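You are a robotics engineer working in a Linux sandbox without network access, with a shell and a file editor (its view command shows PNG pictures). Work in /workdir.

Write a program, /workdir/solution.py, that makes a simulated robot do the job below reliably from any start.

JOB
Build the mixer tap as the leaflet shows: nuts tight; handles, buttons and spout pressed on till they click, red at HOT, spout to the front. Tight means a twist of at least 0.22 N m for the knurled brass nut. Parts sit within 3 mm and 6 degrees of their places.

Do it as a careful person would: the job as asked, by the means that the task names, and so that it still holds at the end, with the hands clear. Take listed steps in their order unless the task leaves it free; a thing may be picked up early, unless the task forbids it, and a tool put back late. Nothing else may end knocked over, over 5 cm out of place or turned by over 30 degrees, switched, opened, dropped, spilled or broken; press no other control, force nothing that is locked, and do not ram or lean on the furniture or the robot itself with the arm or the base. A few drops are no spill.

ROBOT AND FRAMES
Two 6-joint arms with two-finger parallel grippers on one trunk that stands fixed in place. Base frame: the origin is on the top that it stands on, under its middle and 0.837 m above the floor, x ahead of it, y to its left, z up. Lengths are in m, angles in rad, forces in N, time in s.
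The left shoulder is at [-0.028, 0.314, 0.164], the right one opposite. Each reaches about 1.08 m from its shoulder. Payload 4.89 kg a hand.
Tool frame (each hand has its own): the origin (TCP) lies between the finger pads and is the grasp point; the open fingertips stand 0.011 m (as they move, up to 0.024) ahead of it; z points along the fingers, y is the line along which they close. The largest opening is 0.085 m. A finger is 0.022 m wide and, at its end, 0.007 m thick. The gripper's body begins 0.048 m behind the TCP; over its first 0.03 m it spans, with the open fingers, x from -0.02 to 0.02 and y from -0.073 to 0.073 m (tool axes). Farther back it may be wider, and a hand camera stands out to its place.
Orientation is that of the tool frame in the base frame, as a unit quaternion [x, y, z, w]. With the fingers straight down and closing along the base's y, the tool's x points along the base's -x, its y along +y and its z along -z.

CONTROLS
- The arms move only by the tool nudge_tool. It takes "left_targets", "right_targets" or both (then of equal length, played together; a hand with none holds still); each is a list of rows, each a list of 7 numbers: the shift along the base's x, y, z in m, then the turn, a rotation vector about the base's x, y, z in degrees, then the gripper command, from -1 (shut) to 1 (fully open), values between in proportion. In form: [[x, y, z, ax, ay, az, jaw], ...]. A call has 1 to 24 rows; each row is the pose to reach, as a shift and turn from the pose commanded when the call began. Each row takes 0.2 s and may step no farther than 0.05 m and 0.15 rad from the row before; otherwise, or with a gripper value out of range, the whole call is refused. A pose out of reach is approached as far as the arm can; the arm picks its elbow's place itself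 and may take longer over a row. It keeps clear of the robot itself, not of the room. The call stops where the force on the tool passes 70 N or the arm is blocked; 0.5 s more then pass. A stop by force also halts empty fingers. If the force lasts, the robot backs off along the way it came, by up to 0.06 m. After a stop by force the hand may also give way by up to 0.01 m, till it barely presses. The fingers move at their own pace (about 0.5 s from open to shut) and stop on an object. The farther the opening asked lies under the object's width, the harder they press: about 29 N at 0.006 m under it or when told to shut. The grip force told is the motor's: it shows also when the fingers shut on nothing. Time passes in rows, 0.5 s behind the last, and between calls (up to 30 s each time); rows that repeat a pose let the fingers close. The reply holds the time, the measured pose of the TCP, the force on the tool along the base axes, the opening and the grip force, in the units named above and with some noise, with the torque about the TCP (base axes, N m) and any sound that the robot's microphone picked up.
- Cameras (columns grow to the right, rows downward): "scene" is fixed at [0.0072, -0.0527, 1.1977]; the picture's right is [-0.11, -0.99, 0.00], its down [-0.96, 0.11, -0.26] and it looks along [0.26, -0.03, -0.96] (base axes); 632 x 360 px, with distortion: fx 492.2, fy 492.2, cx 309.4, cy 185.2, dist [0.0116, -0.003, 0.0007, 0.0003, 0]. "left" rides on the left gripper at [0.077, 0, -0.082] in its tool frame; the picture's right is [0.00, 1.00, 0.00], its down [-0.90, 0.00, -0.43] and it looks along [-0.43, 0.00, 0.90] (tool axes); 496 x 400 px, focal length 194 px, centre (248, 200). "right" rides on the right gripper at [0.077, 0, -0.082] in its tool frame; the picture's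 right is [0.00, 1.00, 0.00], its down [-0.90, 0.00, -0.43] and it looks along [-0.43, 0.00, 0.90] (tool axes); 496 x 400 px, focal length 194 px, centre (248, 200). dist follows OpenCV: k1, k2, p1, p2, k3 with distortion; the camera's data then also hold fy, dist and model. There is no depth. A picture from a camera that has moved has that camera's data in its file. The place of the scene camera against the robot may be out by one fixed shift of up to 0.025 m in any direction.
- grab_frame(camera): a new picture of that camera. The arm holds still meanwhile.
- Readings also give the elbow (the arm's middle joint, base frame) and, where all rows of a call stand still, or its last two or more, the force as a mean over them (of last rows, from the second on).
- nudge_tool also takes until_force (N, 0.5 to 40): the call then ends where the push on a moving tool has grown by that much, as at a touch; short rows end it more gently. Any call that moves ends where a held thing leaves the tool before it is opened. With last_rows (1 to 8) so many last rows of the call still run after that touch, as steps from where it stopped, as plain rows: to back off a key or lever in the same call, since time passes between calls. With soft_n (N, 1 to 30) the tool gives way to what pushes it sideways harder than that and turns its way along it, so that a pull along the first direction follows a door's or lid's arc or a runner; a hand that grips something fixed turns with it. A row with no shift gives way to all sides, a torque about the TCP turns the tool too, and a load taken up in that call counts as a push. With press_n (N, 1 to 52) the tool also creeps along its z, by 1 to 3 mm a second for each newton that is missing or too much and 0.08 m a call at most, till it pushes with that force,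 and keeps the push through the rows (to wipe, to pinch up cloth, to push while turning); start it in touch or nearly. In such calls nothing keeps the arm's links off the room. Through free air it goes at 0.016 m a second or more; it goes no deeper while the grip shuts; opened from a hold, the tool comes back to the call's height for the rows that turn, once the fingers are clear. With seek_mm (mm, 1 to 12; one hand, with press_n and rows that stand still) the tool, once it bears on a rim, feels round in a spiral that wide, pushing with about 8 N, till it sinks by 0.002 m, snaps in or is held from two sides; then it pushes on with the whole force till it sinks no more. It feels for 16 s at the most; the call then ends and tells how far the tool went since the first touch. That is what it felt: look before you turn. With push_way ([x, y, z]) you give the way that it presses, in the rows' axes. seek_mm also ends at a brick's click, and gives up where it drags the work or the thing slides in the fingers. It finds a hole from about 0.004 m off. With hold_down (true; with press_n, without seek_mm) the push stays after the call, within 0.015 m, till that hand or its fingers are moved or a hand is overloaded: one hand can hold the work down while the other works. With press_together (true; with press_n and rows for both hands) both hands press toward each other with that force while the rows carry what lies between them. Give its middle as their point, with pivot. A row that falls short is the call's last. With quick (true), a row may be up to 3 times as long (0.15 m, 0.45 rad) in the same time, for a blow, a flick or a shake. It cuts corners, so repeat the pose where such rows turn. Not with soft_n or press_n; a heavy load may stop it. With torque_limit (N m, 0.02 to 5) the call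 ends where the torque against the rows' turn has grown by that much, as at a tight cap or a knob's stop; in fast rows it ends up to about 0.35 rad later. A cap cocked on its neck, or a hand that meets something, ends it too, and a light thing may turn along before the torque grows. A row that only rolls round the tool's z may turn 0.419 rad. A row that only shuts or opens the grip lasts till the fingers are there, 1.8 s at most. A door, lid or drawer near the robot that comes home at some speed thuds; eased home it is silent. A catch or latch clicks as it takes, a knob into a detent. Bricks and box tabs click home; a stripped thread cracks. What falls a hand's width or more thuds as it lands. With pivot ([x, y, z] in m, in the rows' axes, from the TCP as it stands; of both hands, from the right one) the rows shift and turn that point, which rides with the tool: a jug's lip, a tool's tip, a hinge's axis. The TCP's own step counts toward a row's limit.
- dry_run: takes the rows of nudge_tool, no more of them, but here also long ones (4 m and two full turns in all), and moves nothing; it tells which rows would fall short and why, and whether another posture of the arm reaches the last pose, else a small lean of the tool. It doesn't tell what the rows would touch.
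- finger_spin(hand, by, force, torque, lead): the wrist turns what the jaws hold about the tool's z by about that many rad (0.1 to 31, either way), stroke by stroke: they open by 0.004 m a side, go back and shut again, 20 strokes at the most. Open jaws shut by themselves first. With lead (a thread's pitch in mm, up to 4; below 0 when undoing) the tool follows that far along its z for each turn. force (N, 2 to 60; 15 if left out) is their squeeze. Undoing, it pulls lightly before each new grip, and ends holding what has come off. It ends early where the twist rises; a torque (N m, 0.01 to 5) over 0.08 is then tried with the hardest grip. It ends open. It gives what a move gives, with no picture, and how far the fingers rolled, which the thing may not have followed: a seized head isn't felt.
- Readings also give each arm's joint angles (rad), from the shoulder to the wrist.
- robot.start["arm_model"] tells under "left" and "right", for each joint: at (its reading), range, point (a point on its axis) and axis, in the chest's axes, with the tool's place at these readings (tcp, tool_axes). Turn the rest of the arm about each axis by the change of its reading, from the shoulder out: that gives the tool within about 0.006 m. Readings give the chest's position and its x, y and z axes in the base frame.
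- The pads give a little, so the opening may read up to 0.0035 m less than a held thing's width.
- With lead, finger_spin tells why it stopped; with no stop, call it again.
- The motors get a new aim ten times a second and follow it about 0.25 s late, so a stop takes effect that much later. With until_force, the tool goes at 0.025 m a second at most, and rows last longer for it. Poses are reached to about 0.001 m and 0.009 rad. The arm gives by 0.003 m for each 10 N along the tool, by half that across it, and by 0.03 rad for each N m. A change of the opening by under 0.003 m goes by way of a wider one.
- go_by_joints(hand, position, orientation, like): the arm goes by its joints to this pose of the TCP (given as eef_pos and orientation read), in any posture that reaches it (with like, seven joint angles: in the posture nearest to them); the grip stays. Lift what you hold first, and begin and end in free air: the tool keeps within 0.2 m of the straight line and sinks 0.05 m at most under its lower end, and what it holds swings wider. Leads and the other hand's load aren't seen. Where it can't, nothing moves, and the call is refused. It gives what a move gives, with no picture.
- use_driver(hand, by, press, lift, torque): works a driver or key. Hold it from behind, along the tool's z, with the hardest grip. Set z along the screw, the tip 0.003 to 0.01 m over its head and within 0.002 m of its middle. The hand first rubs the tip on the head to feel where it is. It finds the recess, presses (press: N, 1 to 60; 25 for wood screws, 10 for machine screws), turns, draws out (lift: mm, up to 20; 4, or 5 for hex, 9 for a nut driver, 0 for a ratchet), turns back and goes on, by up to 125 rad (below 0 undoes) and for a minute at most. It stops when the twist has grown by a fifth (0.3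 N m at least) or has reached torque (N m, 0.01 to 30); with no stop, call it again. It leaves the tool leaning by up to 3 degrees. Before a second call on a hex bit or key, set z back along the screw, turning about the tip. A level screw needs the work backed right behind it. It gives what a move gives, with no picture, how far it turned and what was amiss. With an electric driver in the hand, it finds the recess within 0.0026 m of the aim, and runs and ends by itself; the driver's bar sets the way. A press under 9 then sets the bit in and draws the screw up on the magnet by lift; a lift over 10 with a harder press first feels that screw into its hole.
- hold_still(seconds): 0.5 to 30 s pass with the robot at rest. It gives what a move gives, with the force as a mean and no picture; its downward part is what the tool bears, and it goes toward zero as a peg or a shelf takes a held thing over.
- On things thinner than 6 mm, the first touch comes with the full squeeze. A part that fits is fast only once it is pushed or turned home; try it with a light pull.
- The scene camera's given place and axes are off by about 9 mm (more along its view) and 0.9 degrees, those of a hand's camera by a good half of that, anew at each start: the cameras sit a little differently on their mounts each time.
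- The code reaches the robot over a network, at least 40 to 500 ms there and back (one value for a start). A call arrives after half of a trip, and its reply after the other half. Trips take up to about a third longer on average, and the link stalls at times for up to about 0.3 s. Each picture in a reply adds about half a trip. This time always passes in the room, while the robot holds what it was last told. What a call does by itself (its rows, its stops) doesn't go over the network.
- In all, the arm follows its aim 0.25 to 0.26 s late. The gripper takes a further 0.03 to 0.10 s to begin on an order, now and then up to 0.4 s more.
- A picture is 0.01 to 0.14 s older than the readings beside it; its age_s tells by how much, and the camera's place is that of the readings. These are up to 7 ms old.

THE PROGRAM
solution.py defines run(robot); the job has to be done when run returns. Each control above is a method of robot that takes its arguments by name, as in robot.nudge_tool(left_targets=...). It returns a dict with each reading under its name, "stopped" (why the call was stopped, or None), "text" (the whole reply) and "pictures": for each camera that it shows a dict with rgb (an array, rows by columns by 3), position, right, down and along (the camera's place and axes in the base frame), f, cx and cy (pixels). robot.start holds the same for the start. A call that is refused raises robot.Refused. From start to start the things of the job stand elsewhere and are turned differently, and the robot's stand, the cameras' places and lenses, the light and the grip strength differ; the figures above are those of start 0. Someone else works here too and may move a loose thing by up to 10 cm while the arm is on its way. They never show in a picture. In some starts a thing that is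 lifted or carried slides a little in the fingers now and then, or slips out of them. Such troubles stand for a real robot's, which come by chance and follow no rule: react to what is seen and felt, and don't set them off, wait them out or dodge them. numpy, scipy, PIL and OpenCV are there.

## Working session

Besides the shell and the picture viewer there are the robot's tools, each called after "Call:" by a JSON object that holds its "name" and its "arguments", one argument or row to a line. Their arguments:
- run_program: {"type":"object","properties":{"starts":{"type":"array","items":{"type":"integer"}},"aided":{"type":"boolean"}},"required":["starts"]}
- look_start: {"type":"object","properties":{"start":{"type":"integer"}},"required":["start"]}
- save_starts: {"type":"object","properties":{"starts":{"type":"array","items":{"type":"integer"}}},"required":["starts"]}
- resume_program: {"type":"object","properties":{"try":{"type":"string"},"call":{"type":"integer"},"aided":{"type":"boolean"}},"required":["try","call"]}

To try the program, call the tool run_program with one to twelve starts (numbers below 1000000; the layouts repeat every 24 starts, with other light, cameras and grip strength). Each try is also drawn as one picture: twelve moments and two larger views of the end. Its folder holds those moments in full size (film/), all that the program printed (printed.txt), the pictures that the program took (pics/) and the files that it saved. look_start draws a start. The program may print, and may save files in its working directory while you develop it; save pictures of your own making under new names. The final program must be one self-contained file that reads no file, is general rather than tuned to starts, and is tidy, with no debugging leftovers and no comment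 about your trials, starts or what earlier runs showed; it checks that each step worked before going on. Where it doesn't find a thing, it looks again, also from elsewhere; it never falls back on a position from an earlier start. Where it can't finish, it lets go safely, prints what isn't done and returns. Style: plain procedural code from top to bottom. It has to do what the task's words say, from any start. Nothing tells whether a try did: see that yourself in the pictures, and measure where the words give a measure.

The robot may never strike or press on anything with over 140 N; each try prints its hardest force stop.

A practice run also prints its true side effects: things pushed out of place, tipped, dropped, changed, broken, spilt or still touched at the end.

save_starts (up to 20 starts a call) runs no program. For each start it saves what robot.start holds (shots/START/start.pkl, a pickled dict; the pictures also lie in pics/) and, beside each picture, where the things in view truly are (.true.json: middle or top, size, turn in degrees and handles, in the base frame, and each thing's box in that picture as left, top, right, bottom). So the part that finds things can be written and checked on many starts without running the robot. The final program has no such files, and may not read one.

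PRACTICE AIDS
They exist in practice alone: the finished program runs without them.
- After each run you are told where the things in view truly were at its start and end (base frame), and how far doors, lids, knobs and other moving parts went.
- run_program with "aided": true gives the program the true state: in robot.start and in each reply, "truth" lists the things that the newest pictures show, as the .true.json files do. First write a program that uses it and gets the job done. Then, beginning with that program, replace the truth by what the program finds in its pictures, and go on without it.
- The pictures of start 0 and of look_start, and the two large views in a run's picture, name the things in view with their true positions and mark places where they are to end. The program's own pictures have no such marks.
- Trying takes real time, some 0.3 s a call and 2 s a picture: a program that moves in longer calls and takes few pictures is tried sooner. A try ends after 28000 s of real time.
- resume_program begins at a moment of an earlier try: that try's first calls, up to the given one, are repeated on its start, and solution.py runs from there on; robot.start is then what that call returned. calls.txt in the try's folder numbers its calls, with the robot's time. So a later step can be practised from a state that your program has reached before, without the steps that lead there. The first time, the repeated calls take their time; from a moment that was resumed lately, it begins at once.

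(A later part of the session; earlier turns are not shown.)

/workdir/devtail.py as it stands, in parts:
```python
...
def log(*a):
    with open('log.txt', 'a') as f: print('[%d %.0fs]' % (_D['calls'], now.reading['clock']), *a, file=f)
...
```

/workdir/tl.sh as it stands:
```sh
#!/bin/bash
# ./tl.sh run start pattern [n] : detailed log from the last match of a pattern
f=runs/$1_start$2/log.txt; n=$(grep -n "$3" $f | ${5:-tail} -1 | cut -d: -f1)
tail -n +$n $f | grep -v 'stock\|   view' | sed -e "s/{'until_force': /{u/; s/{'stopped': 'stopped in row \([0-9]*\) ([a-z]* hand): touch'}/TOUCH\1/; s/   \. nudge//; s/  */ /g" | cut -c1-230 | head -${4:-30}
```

```bash
cd /workdir && ./tl.sh 034 2 "===== cover 1" 200 | grep -v "refit_load\|colour" | awk '/guide/{p=1} /PLACED/{print; p=0} p' | cut -c1-170 | head -150
```

```text
[676 1291s] guide 0.54 cartridge top-socket [-0.5 -1.2 0. ] TRUTH-est [ 1.5 1. -0.3] tilt 0 yaw -115.0
[677 1294s] right 2 [ 398.9 -213.6 135.9] F [0.2, 0.5, -1.1] w 0.0439 
[678 1295s] right 2 {u5} [ 398.1 -214.1 142.6] F [0.2, 0.0, -1.1] w 0.0439 foot [ -0.6 -1.1 115.8] 
[679 1296s] right 3 {u5} [ 397.8 -214.9 134.7] F [-0.8, -0.4, -0.6] w 0.0439 foot [ -0.7 -2.1 107.9] 
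[680 1298s] right 2 {u5} [ 397.9 -214.8 130. ] F [0.9, -0.4, -0.5] w 0.0439 foot [ -0.6 -2. 103.2] 
[681 1299s] right 2 [ 398.7 -214.2 129.8] F [-0.1, -0.5, -1.5] w 0.0439 
[682 1300s] right 2 [ 398.7 -214.3 129.8] F [0.2, 0.2, -0.5] w 0.0439 
[683 1301s] right 2 [ 397.7 -215.2 130.9] F [0.6, -0.4, -0.3] w 0.0439 
[684 1302s] right 2 [ 398. -213.7 130.6] F [-0.7, -0.4, 0.0] w 0.0439 
[685 1308s] right 24 {u3.5} [ 398.2 -214.2 102. ] F [0.1, 1.0, -0.9] w 0.0439 foot [-0.3 -1. 75.2] 
[686 1310s] right 24 {u3.5} [ 399.1 -214.1 95.7] F [1.2, 1.0, -0.5] w 0.0439 foot [ 0.6 -1.1 68.9] TOUCH7
[687 1312s] right 6 {'press_n': np.float64(5.0), 'push_way': [0, 0, -1]} [ 398.3 -214.2 90.4] F [2.6, 2.2, -0.5] w 0.0439 foot [-0.2 -1.2 63.6] 
[688 1313s] right 1 [ 398. -214.4 93.8] F [-0.6, -0.3, -0.7] w 0.0439 
[689 1314s] right 2 [ 397.9 -214.5 93. ] F [0.0, -0.3, 0.0] w 0.0439 
[690 1316s] right 2 [ 397.9 -214.5 93. ] F [-0.7, 0.2, -1.1] w 0.0439 
[691 1317s] right 2 [ 398.2 -214.2 93.5] F [-0.6, -0.5, -1.2] w 0.0439 
[692 1318s] right 21 {u3.5} [ 398.2 -214.3 90.8] F [-0.7, 0.6, 0.3] w 0.0439 foot [-0.4 -1.5 64. ] TOUCH4
[693 1320s] right 6 {'press_n': np.float64(5.0), 'push_way': [0, 0, -1]} [ 398.4 -214.3 90.4] F [-0.1, -0.5, 4.8] w 0.0439 foot [-0.2 -1.5 63.6] 
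[694 1321s] right 1 [ 398.6 -214.2 92.3] F [0.5, 0.3, -0.6] w 0.0439 
[695 1322s] right 2 [ 399. -213.8 91.8] F [-0.2, 0.3, -0.1] w 0.0439 
[696 1324s] right 2 [ 399.2 -213.7 92.8] F [-0.9, -0.7, -1.1] w 0.0439 
[697 1325s] right 2 [ 398.9 -213.9 93.5] F [0.2, 0.2, -0.8] w 0.0439 
[698 1328s] right 21 {u3.5} [ 399.3 -214.5 80.2] F [-0.4, 0.2, -0.8] w 0.0439 foot [ 0.7 -1.3 53.4] TOUCH13
[699 1330s] right 6 {'press_n': np.float64(5.0), 'push_way': [0, 0, -1]} [ 399.5 -214.2 72.9] F [-1.2, 0.4, 4.0] w 0.0439 foot [ 0.9 -1.2 46.1] 
[699 1330s] seated foot [ 0.9 -1.2 46.1] clicked False
[700 1332s] right 2 [ 399.6 -214.2 72.9] F [0.4, -0.2, 0.7] w 0.0533 
[701 1333s] right 3 [ 398.9 -215.3 134.6] F [-0.1, -0.7, 0.2] w 0.0533 
[703 1334s] refit_tap 0.59 [ 0.1 -0.3 0. ] 0.01
[703 1334s] PLACED cover TRUTH-est [-0.3 -0.6 0. ] tilt 0 yaw -41.0
[720 1362s] guide 0.53 cartridge top-socket [-0.7 0.4 0. ] TRUTH-est [ 1.6 -0.8 -0.3] tilt 0 yaw 33.0
[721 1365s] right 2 [437.2 -65.7 135.7] F [-0.3, 0.1, 0.4] w 0.0437 
[722 1366s] right 2 {u5} [437.4 -65.8 142.6] F [0.4, 0.1, -0.9] w 0.0437 foot [ -0.1 0.3 115.5] 
[723 1367s] right 2 {u5} [436.8 -66.3 134.3] F [0.3, 1.4, -1.2] w 0.0437 foot [ -0.5 -0.1 107.2] 
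[724 1368s] right 1 {u5} [437.1 -66.2 130.8] F [-0.9, -1.0, -0.6] w 0.0437 foot [ -0.2 0. 103.7] 
[725 1369s] right 2 [436.2 -65.2 130.6] F [-0.3, -0.3, -0.4] w 0.0437 
[726 1370s] right 2 [436.2 -65.2 130.6] F [0.2, 0.0, -1.0] w 0.0437 
[727 1372s] right 2 [436.9 -66.5 130.1] F [-0.6, 0.0, -0.4] w 0.0437 
[728 1373s] right 2 [436.9 -66.5 130.1] F [0.5, 0.6, -0.3] w 0.0437 
[729 1378s] right 24 {u3.5} [437. -65.7 102.9] F [0.5, 0.2, -0.8] w 0.0437 foot [-0.5 0.4 75.8] 
[730 1380s] right 24 {u3.5} [437.1 -65.9 97.2] F [1.0, 0.2, -0.2] w 0.0437 foot [-0.4 0.2 70.1] TOUCH6
[731 1382s] right 6 {'press_n': np.float64(5.0), 'push_way': [0, 0, -1]} [437.6 -66. 92. ] F [1.5, -1.5, 0.0] w 0.0437 foot [ 0.1 0.1 64.9] 
[732 1383s] right 1 [437.3 -65.9 95.5] F [2.5, -1.7, -1.3] w 0.0437 
[733 1384s] right 2 [437.3 -65.8 95.4] F [1.9, -2.1, -0.1] w 0.0437 
[734 1386s] right 2 [437.3 -65.8 95.4] F [1.8, -1.8, -0.4] w 0.0437 
[735 1387s] right 2 [437.2 -65.8 95.3] F [2.1, -2.7, -0.7] w 0.0437 
[736 1388s] right 2 [437.2 -65.7 95.3] F [0.8, -1.5, -0.6] w 0.0437 
[737 1390s] right 22 {u3.5} [437.1 -65.7 92.1] F [0.1, 0.0, -0.1] w 0.0437 foot [-0.4 0.4 65. ] TOUCH4
[738 1392s] right 6 {'press_n': np.float64(5.0), 'push_way': [0, 0, -1]} [437.3 -65.9 90.7] F [-0.9, -0.6, 5.2] w 0.0437 foot [-0.1 0.2 63.6] 
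[739 1393s] right 1 [437. -65.7 91.9] F [1.0, -1.6, -1.0] w 0.0437 
[740 1394s] right 2 [437.5 -65.4 92.3] F [0.1, -0.4, -1.2] w 0.0437 
[741 1395s] right 2 [437.6 -65.2 93.1] F [0.9, -0.8, -0.3] w 0.0437 
[742 1396s] right 2 [438.3 -66. 93.8] F [0.2, -0.3, -0.7] w 0.0437 
[743 1398s] right 2 [438.3 -65.9 93.6] F [0.3, -0.6, -1.6] w 0.0437 
[744 1399s] right 21 {u3.5} [438.1 -65.4 90.6] F [-0.4, 0.1, -0.7] w 0.0437 foot [ 0.6 0.6 63.5] TOUCH4
[745 1401s] right 6 {'press_n': np.float64(5.0), 'push_way': [0, 0, -1]} [437.9 -65.7 90.3] F [-0.9, -1.1, 5.0] w 0.0437 foot [ 0.5 0.2 63.2] 
[746 1402s] right 1 [437.9 -65.8 92.1] F [-0.3, 0.2, 0.4] w 0.0437 
[747 1403s] right 2 [437. -66.3 91.9] F [2.8, -1.4, 0.4] w 0.0437 
[748 1405s] right 2 [437. -66.2 91.9] F [2.4, -0.9, -0.4] w 0.0437 
[749 1406s] right 2 [437. -66.2 91.9] F [2.7, -1.4, 0.1] w 0.0437 
[750 1407s] right 2 [437. -66.2 91.9] F [2.4, -0.5, 0.2] w 0.0437 
[751 1409s] right 20 {u3.5} [436.8 -65.9 90.7] F [2.7, -2.2, 0.5] w 0.0437 foot [-0.5 0.2 63.6] TOUCH4
[752 1411s] right 6 {'press_n': np.float64(5.0), 'push_way': [0, 0, -1]} [436.8 -65.9 90.7] F [3.9, -0.4, 4.3] w 0.0437 foot [-0.4 0.2 63.6] 
[753 1412s] right 1 [436.4 -66. 92. ] F [4.2, -0.3, -1.6] w 0.0437 
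[754 1413s] right 2 [437.1 -66.5 91.9] F [-0.2, 0.1, -0.4] w 0.0437 
[755 1414s] right 2 [437.2 -66.5 91.9] F [-0.4, -0.2, 0.3] w 0.0437 
[756 1415s] right 2 [437.2 -66.4 92.9] F [0.4, -0.6, 0.1] w 0.0437 
[757 1416s] right 2 [437.4 -66. 93.7] F [0.4, 0.0, -0.1] w 0.0437 
[758 1418s] right 21 {u3.5} [437. -66.2 90.9] F [-0.2, 0.6, -0.6] w 0.0437 foot [-0.5 -0.2 63.8] TOUCH4
[759 1420s] right 6 {'press_n': np.float64(5.0), 'push_way': [0, 0, -1]} [437.7 -66.6 86.7] F [-0.2, -0.3, -0.2] w 0.0437 foot [ 0.2 -0.6 59.6] 
[760 1421s] right 1 [437.8 -66.5 90.7] F [0.0, 0.3, 0.1] w 0.0437 
[761 1422s] right 2 [437.6 -66.9 90. ] F [0.5, -0.1, -1.0] w 0.0437 
[762 1426s] right 18 {u3.5} [438.1 -66.6 73.5] F [0.8, -0.4, 0.0] w 0.0437 foot [ 0.6 -0.3 46.4] TOUCH16
[763 1428s] right 6 {'press_n': np.float64(5.0), 'push_way': [0, 0, -1]} [438.1 -66.2 72.9] F [-0.8, -1.2, 4.5] w 0.0437 foot [ 0.6 -0.1 45.8] 
[763 1428s] seated foot [ 0.6 -0.1 45.8] clicked False
[764 1430s] right 2 [438. -66.3 72.9] F [0.0, -0.4, 0.9] w 0.053 
[765 1431s] right 3 [436.5 -66. 135.3] F [0.0, 0.2, -0.4] w 0.053 
[767 1432s] refit_tap 0.59 [0.2 0.2 0. ] 0.21
[767 1432s] PLACED cover TRUTH-est [-0.4 -0.3 0. ] tilt 0 yaw 13.0
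[784 1463s] guide 0.77 cartridge top-socket [ 0.6 -1. 0. ] TRUTH-est [ 0.1 1.4 -0.3] tilt 0 yaw -115.0
[785 1465s] right 2 [ 401.8 -217.8 156.9] F [-0.1, 0.3, -0.6] w 0.0358 
[786 1467s] right 3 {u5} [ 401.8 -217.6 148.8] F [-0.3, 0.3, -0.8] w 0.0358 foot [ 1. -1.5 115.9] 
[787 1468s] right 3 {u5} [ 401.3 -217.5 140.7] F [-0.9, -0.2, -0.6] w 0.0358 foot [ 0.4 -1.4 107.8] 
[788 1469s] right 2 {u5} [ 401.5 -217.7 136.8] F [0.1, -0.5, -0.3] w 0.0358 foot [ 0.6 -1.6 103.9] 
[789 1470s] right 2 [ 401.4 -217.7 136.8] F [0.7, -0.2, -1.0] w 0.0358 
[790 1472s] right 2 [ 402.1 -216.9 136.6] F [0.9, -0.8, -0.6] w 0.0358 
[791 1473s] right 2 [ 402.1 -216.9 136.6] F [1.0, -0.1, -1.3] w 0.0358 
[792 1474s] right 2 [ 401.1 -216.8 136. ] F [-0.1, 0.1, -0.6] w 0.0358 
[793 1476s] right 22 {u3.5} [ 401.2 -216.5 132.5] F [0.1, 0.1, 0.1] w 0.0358 foot [ 0.4 -0.3 99.6] TOUCH7
[794 1478s] right 6 {'press_n': np.float64(10.0), 'push_way': [0, 0, -1]} [ 401. -215.7 119.1] F [-1.7, 2.8, -0.2] w 0.0358 foot [ 0.2 0.6 86.2] 
[795 1480s] right 8 {'press_n': 22, 'push_way': [0, 0, -1]} [ 400.4 -215.6 113.6] F [-9.4, 5.1, 22.7] w 0.0358 foot [-0.4 0.7 80.7] {'heard': 'snap'}
[795 1480s] seated foot [-0.4 0.7 80.7] clicked True
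[796 1483s] right 2 [ 400.2 -215.1 113.6] F [0.6, -0.2, 0.1] w 0.0462 
[797 1484s] right 2 [ 401.7 -216.1 137.8] F [0.4, 1.2, -0.7] w 0.0462 
[799 1485s] refit_tap 0.58 [-0.2 0.1 -0. ] 0.18
[799 1485s] PLACED handle TRUTH-est [-0.1 0.2 -0.5] tilt 0 yaw -14.0
[815 1515s] guide 0.76 cartridge top-socket [-0.8 -0.8 0. ] TRUTH-est [ 1.8 0.5 -0.3] tilt 0 yaw 33.0
[816 1518s] right 2 [434. -67.9 158.4] F [0.4, 0.0, -0.5] w 0.0365 
[817 1519s] right 3 {u5} [434.2 -68.1 149.3] F [-0.4, -0.1, -0.7] w 0.0365 foot [ -0.5 -1.1 115.6] 
[818 1521s] right 3 {u5} [433.8 -68.2 141.1] F [-0.1, 0.5, -0.7] w 0.0357 foot [ -1.1 -1. 107.4] 
[819 1522s] right 1 {u5} [434. -68.1 137.3] F [-0.1, -0.7, -1.0] w 0.0357 foot [ -0.9 -0.9 103.6] 
[820 1523s] right 2 [433.9 -68.1 137.2] F [-0.1, -0.7, -0.8] w 0.0357 
[821 1525s] right 22 {u3.5} [434.1 -67.8 134.4] F [-0.4, 0.8, 0.6] w 0.0357 foot [ -0.6 -0.6 100.7] TOUCH6
[822 1527s] right 6 {'press_n': np.float64(10.0), 'push_way': [0, 0, -1]} [434.3 -67.7 134.4] F [-2.5, -0.7, 10.1] w 0.0357 foot [ -0.3 -0.6 100.7] 
[823 1528s] right 1 [434.4 -67.7 134.4] F [-0.1, -0.4, -0.3] w 0.0357 
[824 1529s] right 2 [434.1 -67.7 135.1] F [-0.5, -0.6, -0.6] w 0.0357 
[825 1530s] right 2 [434.2 -67.7 135.9] F [0.0, 0.1, 0.2] w 0.0357 
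[826 1532s] right 2 [433.5 -68.4 136.5] F [0.2, 0.1, -1.0] w 0.0357 
[827 1533s] right 2 [434.3 -67.5 136.4] F [-0.2, -1.0, -1.9] w 0.0357 
[828 1534s] right 22 {u3.5} [433.6 -66.6 134.5] F [0.5, 0.8, -0.5] w 0.0357 foot [ -1.1 0.5 100.8] TOUCH4
[829 1536s] right 6 {'press_n': np.float64(10.0), 'push_way': [0, 0, -1]} [433.4 -66.7 134.4] F [-2.7, -2.7, 9.3] w 0.0357 foot [ -1.2 0.5 100.7] 
[830 1537s] right 1 [433.1 -67.3 134.4] F [0.1, -0.2, 0.6] w 0.0357 
[831 1538s] right 2 [434.1 -67.6 134.2] F [0.4, 0.1, 0.5] w 0.0357 
[832 1540s] right 2 [434.3 -68. 136. ] F [0.3, -0.4, -0.5] w 0.0357 
[833 1541s] right 2 [435.3 -67.5 135.7] F [0.0, -0.5, -0.5] w 0.0357 
[834 1542s] right 2 [435.4 -67.4 136.6] F [0.6, -0.2, -0.4] w 0.0357 
[835 1545s] right 22 {u3.5} [435.4 -67.6 128.1] F [0.5, 0.3, -0.2] w 0.0357 foot [ 0.7 -0.5 94.4] TOUCH10
[836 1547s] right 6 {'press_n': np.float64(10.0), 'push_way': [0, 0, -1]} [435.4 -67.1 115. ] F [1.1, 2.3, 7.0] w 0.0357 foot [ 0.9 -0. 81.3] {'heard': 'snap'}
[836 1547s] seated foot [ 0.9 -0. 81.3] clicked True
[837 1549s] right 2 [435.4 -67.1 114.9] F [0.1, -0.7, -0.4] w 0.0465 {'heard': 'pop'}
[838 1550s] right 2 [435.4 -68.4 143.4] F [0.4, -0.2, -1.2] w 0.0465 
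[840 1551s] refit_tap 0.57 [-0.2 -0.7 0. ] 0.21
[840 1551s] PLACED handle TRUTH-est [-0.4 -0.2 -1.5] tilt 0 yaw -14.0
```

```bash
cd /workdir; cat src/c_kit.py src/d_room.py
```

```text
# ---------------------------------------------------------------- the kit

def shape(pieces=(), loops=(), rods=(), slab=None, studs=(), bore=-1):
    """A shape from measures in mm, its foot at the origin.

    pieces: convex round bodies as (radius, height) from below; loops: further edges that show; rods: (end, end, radius);
    slab: half length, half width and height of a flat base; studs: (x, y, radius, top) of what stands on it;
    bore: the radius of a hole right through it.
    """
    balls = [with_radius(ring(r, z, int(r + 3)), 0.0) for piece in pieces for r, z in spread(piece, 8)]
    balls += [with_radius(spread([a, b], r), r) for a, b, r in rods]
    balls += [with_radius(ring(r, z, int(r + 3)) + [x, y, 0], 0.0) for x, y, r, top in studs for z in np.arange(top, 12, -8)]
    if slab:
        rim = np.array([(1, 1, 1), (-1, 1, 1), (-1, -1, 1), (1, -1, 1), (1, 1, 1)]) * slab
        loops, balls = [spread(rim, 10)[:-1], *loops], balls + [with_radius(spread(rim, 6), 0.0)]
    balls = np.vstack(balls) * MM
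    low, high = (balls[:, :3] - balls[:, 3:]).min(0), (balls[:, :3] + balls[:, 3:]).max(0)
    return SimpleNamespace(pieces=[np.array(piece) * MM for piece in pieces], loops=[loop * MM for loop in loops],
                           rods=[(np.array(a) * MM, np.array(b) * MM, r * MM) for a, b, r in rods], slab=slab and np.array(slab) * MM,
                           bore=bore * MM, balls=balls, middle=(low + high) / 2, height=high[2],
                           size=(length(balls[:, :3] - (low + high) / 2) + balls[:, 3]).max())


FOOT = [[(9, 0), (9, 8)], [(12.5, 8), (12.5, 10.5)]]
SWAN_NECK = [(0, 0, 30)] + [(52 - 52 * np.cos(a), 0, 63 + 52 * np.sin(a)) for a in np.linspace(0, np.pi, 9)] + [(104, 0, 44)]
CROSS = [EX, EY, -EX, -EY]
BUTTON = shape([[(8.8, 0), (8.8, 8.5), (7.8, 10)]])
SHAPES = {
    "seal": shape([[(8.6, 0), (9, 0.6), (9, 5.4), (8.6, 6)]], [ring(3.8, 6)]),
    "riser": shape(FOOT + [[(7.5, 10.5), (7.5, 102)]], [ring(7.5, 102)]),
    "cartridge": shape(FOOT + [[(8.9, 10.5), (8.9, 26), (8.3, 26.6)], [(3.9, 26.6), (3.9, 52), (3.2, 52.6)]]),
    "nut": shape([[(18, 0), (18, 14.3), (17.3, 15)]], [ring(17.7, 14.7), ring(10, 15), ring(13, 0)]),
    "cover": shape([[(22, 0), (22, 17), (21, 23), (18, 28), (13, 32.5), (8, 34)]], [ring(4.7, 34)]),
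    "handle": shape([[(9, 0), (9, 22), (8, 23)], [(3.5, 23), (3.5, 29)]],
                    rods=[(way * a + 17 * UP, way * 22.5 + 17 * UP, r) for way in CROSS for a, r in ((10, 3.7), (22.45, 5.8))]),
    "red button": BUTTON,
    "blue button": BUTTON,
    "spring": shape([[(12, 0), (12, 60)]], [ring(9, 60)]),
    "collar": shape([[(14, 0), (14, 10)]], [ring(14, 10), ring(8.5, 10), ring(8.5, 0)], bore=8.5),
    "spout": shape([[(12, 0), (12, 24)]], rods=[(a, b, 8) for a, b in zip(SWAN_NECK, SWAN_NECK[1:])]),
    "socket": shape([[(25, 14), (25, 16.5), (22, 20)], [(22, 20), (22, 43.6)], [(13, 45.5), (13, 56)]],
                    [ring(22, 43.6), ring(13, 56), ring(10.3, 56)]),
    "plate": shape(slab=(120, 55, 12), loops=[ring(8.5, 12) + [x, -38, 0] for x in (-90, 90)],
                   rods=[((18 * k, 0, 28), (58 * k, 0, 28), 12) for k in (-1, 1)]),
    "tray": shape(slab=(128.5, 149, 10), studs=[(-97.5, 119 - 60 * k, r, top) for k in range(5) for r, top in ((6, 19), (3, 25))]
                  + [(97.5, y, 13, 16) for y in (123, 73, 24)] + [(32.5, y, 15, 13) for y in (114, 38)]
                  + [(-32.5, y, 10, 13) for y in (118, 56, -7, -64)] + [(-32.5, -123, 7, 35), (97.5, -28, 7, 30), (97.5, -132, 8, 44)]),
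}
SOCKET_SPACING, RED_DOT, BLUE_DOT = 0.076, np.array([-0.09, -0.038, 0]), np.array([0.09, -0.038, 0])


def thing(kind, origin, axes=np.eye(3)):
    return SimpleNamespace(kind=kind, shape=SHAPES[kind], origin=np.asarray(origin, float), axes=axes)


def shifted(part, shift, spin=np.eye(3), pivot=np.zeros(3)):
    return thing(part.kind, pivot + shift + spin @ (part.origin - pivot), spin @ part.axes)


def without(parts, part):
    return [each for each in parts if each is not part]


def middle_of(part):
    return part.origin + part.axes @ part.shape.middle


def balls_of(parts):
    return np.vstack([np.zeros((0, 4))] + [with_radius(p.origin + p.shape.balls[:, :3] @ p.axes.T, p.shape.balls[:, 3]) for p in parts])


def inside(form, points, skin):
    """Which points, in a shape's own frame, lie deeper than the skin in it."""
    radii, found = np.hypot(points[..., 0], points[..., 1]), np.zeros(points.shape[:-1], bool)
    for piece in form.pieces:
        found |= radii < np.interp(points[..., 2], piece[:, 1], piece[:, 0], left=0, right=0) - skin
    found &= radii > form.bore + skin
    for a, b, radius in form.rods:
        along = np.clip((points - a) @ (b - a) / dot(b - a, b - a), 0, 1)
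        found |= length(points - a - along[..., None] * (b - a)) < radius - skin
    return found


# ---------------------------------------------------------------- room to move

# Space that the arms keep out of, as low and high corners: wall, wall cupboards, the sink's side and its tap, the counter's end.
KEEP_OUT = np.array([[(0.68, -2, -1), (2, 2, 2)], [(0.36, -2, 0.64), (2, 2, 2)], [(0, 0.6, -1), (2, 2, 2)],
                     [(0.48, 0.2, -1), (2, 0.5, 0.4)], [(-0.15, -2, -1), (2, -0.77, 0.26)], [(-0.15, -2, -1), (0.06, -0.6, 0.14)]])
LEAFLET_LEAN, LEAFLET_LENGTH, LEAFLET_WIDTH = 36 * DEG, 0.328, 0.42
TRAVEL_FLOOR, TRAVEL_GAP = 0.062, 0.018


def things():
    return [now.tray] * bool(now.tray) + now.tap + now.loose


def leaflet_block(foot, width):
    return foot, turn(EY * LEAFLET_LEAN), np.array([-0.004, -width / 2, 0]), np.array([0.2, width / 2, LEAFLET_LENGTH])


def room_gap(points):
    """Distances from points to the room's fittings and the leaflet."""
    foot, axes, low, high = now.leaflet
    return np.minimum(gap_to_boxes(points, KEEP_OUT[:, 0], KEEP_OUT[:, 1]).min(-1),
                      gap_to_boxes((points - foot) @ axes, low[None], high[None])[..., 0])


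def ground_gap(points, parts):
    """Distances from points to the counter and the slabs on it. Height is well known, so it counts threefold."""
    stretch = np.array([1, 1, 3])
    gaps = [3 * points[..., 2]]
    for part in parts:
        if part.shape.slab is not None:
            high = part.shape.slab[None] * stretch
            gaps.append(gap_to_boxes((points - part.origin) @ part.axes * stretch, -high, high)[..., 0])
    return np.min(gaps, 0)


def carried(tcp, tool, points):
    return tcp[:, None] + np.einsum("nij,mj->nmi", tool, points)


def balls_near(parts, places, reach):
    balls = balls_of(parts)
    return balls[((balls[:, :3] > places.min(0) - reach) & (balls[:, :3] < places.max(0) + reach)).all(1)]


def scene_gap(hand, joints, width, parts):
    """For each posture, how near the hand and the arm come to these things and the room."""
    chain, tool = arm_chain(hand, joints)
    tcp, outer = chain[:, -1], ARM_BALLS[:, 0] > 0
    corners, arm, radii = carried(tcp, tool, hand_corners(width)), arm_balls(chain)[:, outer], ARM_BALLS[outer, 2]
    return np.min([hand_gap(tcp, tool, width, balls_near(parts, tcp, 0.17)), ground_gap(corners, parts).min(1),
                   room_gap(corners[:, ::2]).min(1), (np.minimum(room_gap(arm), arm[..., 2] - 0.015) - radii).min(1),
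                   ball_gap(arm[:, -14:], radii[-14:] + 0.005, balls_of(parts)[::9])], 0)


def travel_gap(hand, joints):
    """As scene_gap for the hand with its load, kept over the height of the small parts; -1 where it meets the robot."""
    width = max(now.jaw[hand], width_of(hand))
    tcp, tool = tool_pose(hand, joints)
    gaps, lowest = scene_gap(hand, joints, width, things()), carried(tcp, tool, hand_corners(width))[..., 2].min(1)
    if now.load:
        balls = balls_of([now.load])
        balls = balls[::1 + len(balls) // 45]
        load = carried(tcp, tool, balls[:, :3])
        gaps = np.min([gaps, ball_gap(load, balls[:, 3], balls_near(things(), tcp, 0.17)), (room_gap(load) - balls[:, 3]).min(1),
                       ball_gap(load, balls[:, 3], trunk_balls())], 0)
        lowest = np.minimum(lowest, load[..., 2].min(1))
    free = robot_gap(hand, joints, width, joints_of(other(hand))) > -0.004
    return np.where(free, np.minimum(gaps, lowest - now.floor), -1)
```

```bash
cd /workdir && grep -l "seek_mm" runs/*/log.txt runs/*/printed.txt 2>/dev/null | head; grep -h "seek_mm" runs/*/log.txt runs/*/printed.txt 2>/dev/null | cut -c1-420 | head -14; grep -h "heard" runs/0[0-2]*/log.txt runs/0[0-2]*/printed.txt runs/03[0-3]*/log.txt 2>/dev/null | cut -c1-300 | head
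```

```text
runs/029_start0/log.txt
runs/029_start2/log.txt
[134 253s]    . nudge left 2 {'press_n': 8, 'seek_mm': 4, 'push_way': [0, 0, -1]} [327.5 -13.9  84.8] F [-5.2, -4.0, 8.9] w 0.0177  {'the left tool went since the first touch': '[-0.0034, 0.0015, 0.0]'}
[56 138s]    . nudge left 2 {'press_n': 8, 'seek_mm': 4, 'push_way': [0, 0, -1]} [ 404.  -213.8   80.3] F [-0.2, 0.7, 1.8] w 0.0177  {'stopped': 'stopped in row 2 (left hand): it sank and bears again, or is held from two sides; the commanded pose is now the measured one', 'the left tool went since the first touch': '[0.0021, -0.0019, -0.0019]', 'stopped in row 2 (left hand)': 'it sank and bears again, or is held from
down t 832.3 p [334.8 -15.1 112.6] F [-3.0, -2.1, -2.3] T [0.19, -0.11, 0.05] w 0.0359 28.3 {'heard': 'snap', 'stopped in row 15 (right hand)': "the force on the tool changed by as much as was asked; the commanded pose now lies on the row's line, as far along as the tool got"}
```

```bash
cd /workdir && for s in 0 2 3 4; do ls -l --time-style=full-iso runs/034_start$s/{s018_*,s040_*,log.txt,film.png} | awk '{print $7, $9}'; done; for d in runs/026_* ; do ls -l --time-style=full-iso $d/film.png | awk '{print $7, $9}'; done; cat runs/034_start0/printed.txt | head; ls runs/034_start0/pics | wc -l; du -sh runs/034_start0; df -h /workdir | tail -1
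```

```text
00:00:00.000000000 runs/034_start0/film.png
01:53:24.198167618 runs/034_start0/log.txt
01:15:43.673248607 runs/034_start0/s018_left.pkl
01:21:19.299843301 runs/034_start0/s040_right.pkl
00:00:00.000000000 runs/034_start2/film.png
02:12:32.370207189 runs/034_start2/log.txt
01:15:41.372046111 runs/034_start2/s018_left.pkl
01:26:34.465428953 runs/034_start2/s040_right.pkl
00:00:00.000000000 runs/034_start3/film.png
02:25:31.658234047 runs/034_start3/log.txt
01:15:38.366089528 runs/034_start3/s018_left.pkl
01:37:35.666157747 runs/034_start3/s040_right.pkl
00:00:00.000000000 runs/034_start4/film.png
02:26:48.522236696 runs/034_start4/log.txt
01:15:42.695851397 runs/034_start4/s018_left.pkl
01:55:52.403242915 runs/034_start4/s040_right.pkl
00:00:00.000000000 runs/026_start241/film.png
00:00:00.000000000 runs/026_start242/film.png
00:00:00.000000000 runs/026_start245/film.png
00:00:00.000000000 runs/026_start246/film.png
00:00:00.000000000 runs/026_start248/film.png
00:00:00.000000000 runs/026_start250/film.png
00:00:00.000000000 runs/026_start252/film.png
00:00:00.000000000 runs/026_start253/film.png
00:00:00.000000000 runs/026_start255/film.png
00:00:00.000000000 runs/026_start256/film.png
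00:00:00.000000000 runs/026_start260/film.png
00:00:00.000000000 runs/026_start262/film.png
Not done: nut 1 the fingers did not get the nut
62
30M	runs/034_start0
/dev/vda        252G  3.0G   79G   4% /
```

```bash
cd /workdir && cat > rate.py <<'E'
import sys, glob, os, re, time
for d in sorted(glob.glob('runs/%s_*' % sys.argv[1])):
    L = open(d + '/log.txt').read().split('\n')
    V = [(m.group(3), int(m.group(1)), int(m.group(2))) for l in L for m in [re.match(r'\[(\d+) (\d+)s\]    view (\w+)', l)] if m]
    t0 = os.path.getmtime(d + '/' + V[0][0] + '.pkl')
    print(d, time.strftime('%H:%M:%S', time.gmtime(t0)), ' '.join('%d/%ds@%.0f' % (c, s, os.path.getmtime(d + '/' + n + '.pkl') - t0) for n, c, s in V[::max(1, len(V) // 12)] + V[-1:]))
E
python3 rate.py 034; python3 rate.py 033; python3 rate.py 032;  python3 rate.py 026 | cut -c1-200; nproc; uptime
```

```text
runs/034_start0 01:15:43 7/23s@0 30/50s@35 47/73s@64 63/92s@90 84/118s@124 101/142s@152 118/172s@186 141/204s@228 158/228s@253 181/258s@301 196/278s@320 204/294s@336 221/321s@367 239/350s@405 969/1290s@2245
runs/034_start2 01:15:41 6/22s@0 71/117s@118 142/233s@245 203/334s@364 468/836s@1279 703/1334s@2251 804/1495s@2484 886/1636s@2697 911/1689s@2750 935/1733s@2791 957/1779s@2856 1035/1913s@3073 1072/1978s@3143
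runs/034_start3 01:15:38 6/23s@0 60/88s@81 100/142s@143 149/219s@233 207/306s@340 568/892s@1387 1392/1908s@3432 1428/2000s@3584 1537/2195s@3964 1564/2235s@4009 1582/2286s@4074 1597/2306s@4100 1615/2337s@4133 1621/2345s@4143
runs/034_start4 01:15:42 7/22s@0 18/35s@17 29/47s@35 32/53s@44 44/68s@63 54/79s@80 57/83s@85 71/100s@107 84/114s@127 87/118s@133 101/137s@153 113/153s@174 119/167s@187 130/183s@205 141/197s@225 144/200s@229 158/218s@247 169/233s@267 172/238s@274 183/254s@292 198/278s@325 202/282s@330 1141/1363s@2410 1141/1363s@2410
runs/033_start0 01:05:20 7/22s@0 17/32s@19 30/47s@40 39/56s@54 49/67s@67 62/82s@85 71/93s@99 90/117s@130 103/135s@153 115/150s@172 134/174s@200 147/192s@222 160/212s@275
runs/033_start3 01:05:16 6/21s@0 16/33s@18 25/44s@33 28/48s@39 38/62s@55 47/73s@69 50/77s@74 60/92s@89 69/102s@103 72/107s@108 82/121s@125 95/141s@157 107/168s@182 117/185s@199 130/205s@229 130/205s@229
runs/033_start4 01:05:19 7/23s@0 17/35s@20 26/45s@33 29/51s@40 39/64s@57 48/73s@70 51/78s@75 61/91s@90 70/101s@104 73/105s@109 83/118s@126 96/136s@155 108/161s@180 118/177s@196 131/195s@223 131/195s@223
runs/032_start0 00:47:05 6/14s@0 9/18s@5 12/22s@8 15/26s@12 18/30s@16 21/34s@21 24/38s@24 27/42s@29 30/46s@33 33/49s@36 39/64s@49 42/68s@54 45/71s@58 48/74s@62 51/79s@68 54/82s@72 57/86s@78 60/120s@191 70/132s@209 79/142s@226 82/147s@233 92/161s@254 92/161s@254
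runs/032_start2 00:47:03 5/13s@0 11/22s@9 17/31s@19 23/41s@27 29/51s@37 38/71s@53 44/79s@61 50/88s@72 56/96s@80 69/145s@214 81/162s@239 103/193s@281 116/215s@308 146/255s@359 183/307s@429 198/342s@465 219/373s@505 229/389s@522
runs/032_start3 00:47:01 5/13s@0 11/21s@9 17/29s@17 23/37s@25 29/46s@33 38/64s@49 44/72s@57 50/79s@66 56/87s@75 69/133s@209 81/148s@235 109/183s@281 122/202s@305 134/218s@325 144/232s@342
runs/032_start4 00:47:06 6/15s@0 12/22s@8 18/30s@17 24/38s@25 30/46s@33 39/63s@49 45/70s@57 51/77s@67 57/84s@76 70/130s@209 82/145s@234 101/168s@266 114/185s@291 114/185s@291
runs/026_start241 22:11:05 5/13s@0 7/17s@7 9/20s@15 11/22s@21 13/25s@28 15/29s@35 17/31s@40 19/34s@44 21/38s@49 23/40s@53 28/55s@69 30/58s@73 32/60s@77 34/62s@80 36/66s@85 38/68s@88 40/71s@93 40/71s@9
runs/026_start242 22:12:13 5/15s@0 7/19s@6 9/22s@11 11/25s@14 13/29s@18 15/33s@23 17/36s@27 19/39s@30 21/43s@35 23/46s@38 28/62s@52 30/65s@55 32/68s@58 34/71s@61 36/75s@65 38/78s@68 40/81s@72 40/81s@7
runs/026_start245 22:12:14 4/12s@0 6/15s@6 8/18s@9 10/21s@13 12/24s@17 14/28s@21 16/30s@24 18/34s@29 20/37s@32 22/40s@36 27/55s@50 29/58s@54 31/60s@57 33/62s@60 35/66s@64 37/68s@67 39/72s@71 39/72s@71
runs/026_start246 22:11:07 6/16s@0 8/19s@8 10/22s@16 12/26s@23 14/28s@29 16/32s@35 18/35s@40 20/38s@44 22/42s@49 24/44s@53 29/58s@70 31/62s@74 33/64s@77 35/66s@81 37/70s@85 39/72s@89 41/76s@93 41/76s@
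runs/026_start248 22:12:16 4/13s@0 6/17s@4 8/20s@9 10/23s@13 12/26s@17 14/30s@22 16/33s@26 18/37s@29 20/41s@34 22/44s@37 27/59s@53 29/63s@56 31/65s@60 33/68s@63 35/72s@67 37/74s@70 39/78s@74 39/78s@74
runs/026_start250 22:11:46 5/14s@0 7/17s@5 9/19s@9 11/22s@12 13/25s@16 15/28s@20 17/30s@23 19/33s@27 21/36s@32 23/38s@35 28/52s@48 30/54s@52 32/56s@56 34/58s@59 36/61s@63 38/63s@66 40/66s@70 40/66s@70
runs/026_start252 22:11:47 5/14s@0 7/17s@4 9/20s@8 11/23s@12 13/25s@17 15/29s@20 17/31s@24 19/34s@28 21/38s@32 23/40s@35 28/53s@48 30/56s@52 32/58s@55 34/60s@59 36/64s@63 38/66s@65 40/69s@69 40/69s@69
runs/026_start253 22:10:56 4/11s@0 6/15s@9 8/18s@16 10/21s@24 12/23s@31 14/27s@38 16/29s@43 18/32s@49 20/36s@53 22/38s@58 27/52s@73 29/55s@78 31/58s@82 33/60s@85 35/63s@90 37/65s@93 39/69s@98 39/69s@9
runs/026_start255 22:12:15 4/12s@0 6/15s@4 8/18s@8 10/21s@12 12/24s@16 14/27s@19 16/30s@23 18/33s@26 20/37s@31 22/39s@33 27/53s@45 29/56s@51 31/58s@54 33/61s@56 35/64s@60 37/66s@63 39/70s@66 39/70s@66
runs/026_start256 22:11:47 5/13s@0 7/16s@4 9/18s@9 11/21s@12 13/24s@16 15/27s@20 17/29s@24 19/32s@28 21/36s@32 23/38s@35 28/52s@49 30/54s@53 32/56s@56 34/58s@59 36/62s@64 38/64s@66 40/67s@70 40/67s@70
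runs/026_start260 22:11:46 5/14s@0 7/18s@5 9/22s@10 11/25s@15 13/28s@19 15/32s@24 17/35s@29 19/38s@33 21/42s@38 23/45s@41 28/61s@56 30/64s@60 32/67s@64 34/69s@66 36/73s@71 38/76s@74 40/80s@78 40/80s@7
runs/026_start262 22:11:03 5/13s@0 7/17s@9 9/20s@17 11/23s@24 13/26s@30 15/29s@37 17/32s@42 19/35s@46 21/39s@51 23/41s@55 28/55s@69 30/58s@73 32/61s@77 34/63s@80 36/67s@85 38/69s@88 40/73s@93 40/73s@9
2
 02:31:52 up  7:42,  0 users,  load average: 0.08, 0.16, 0.21
```

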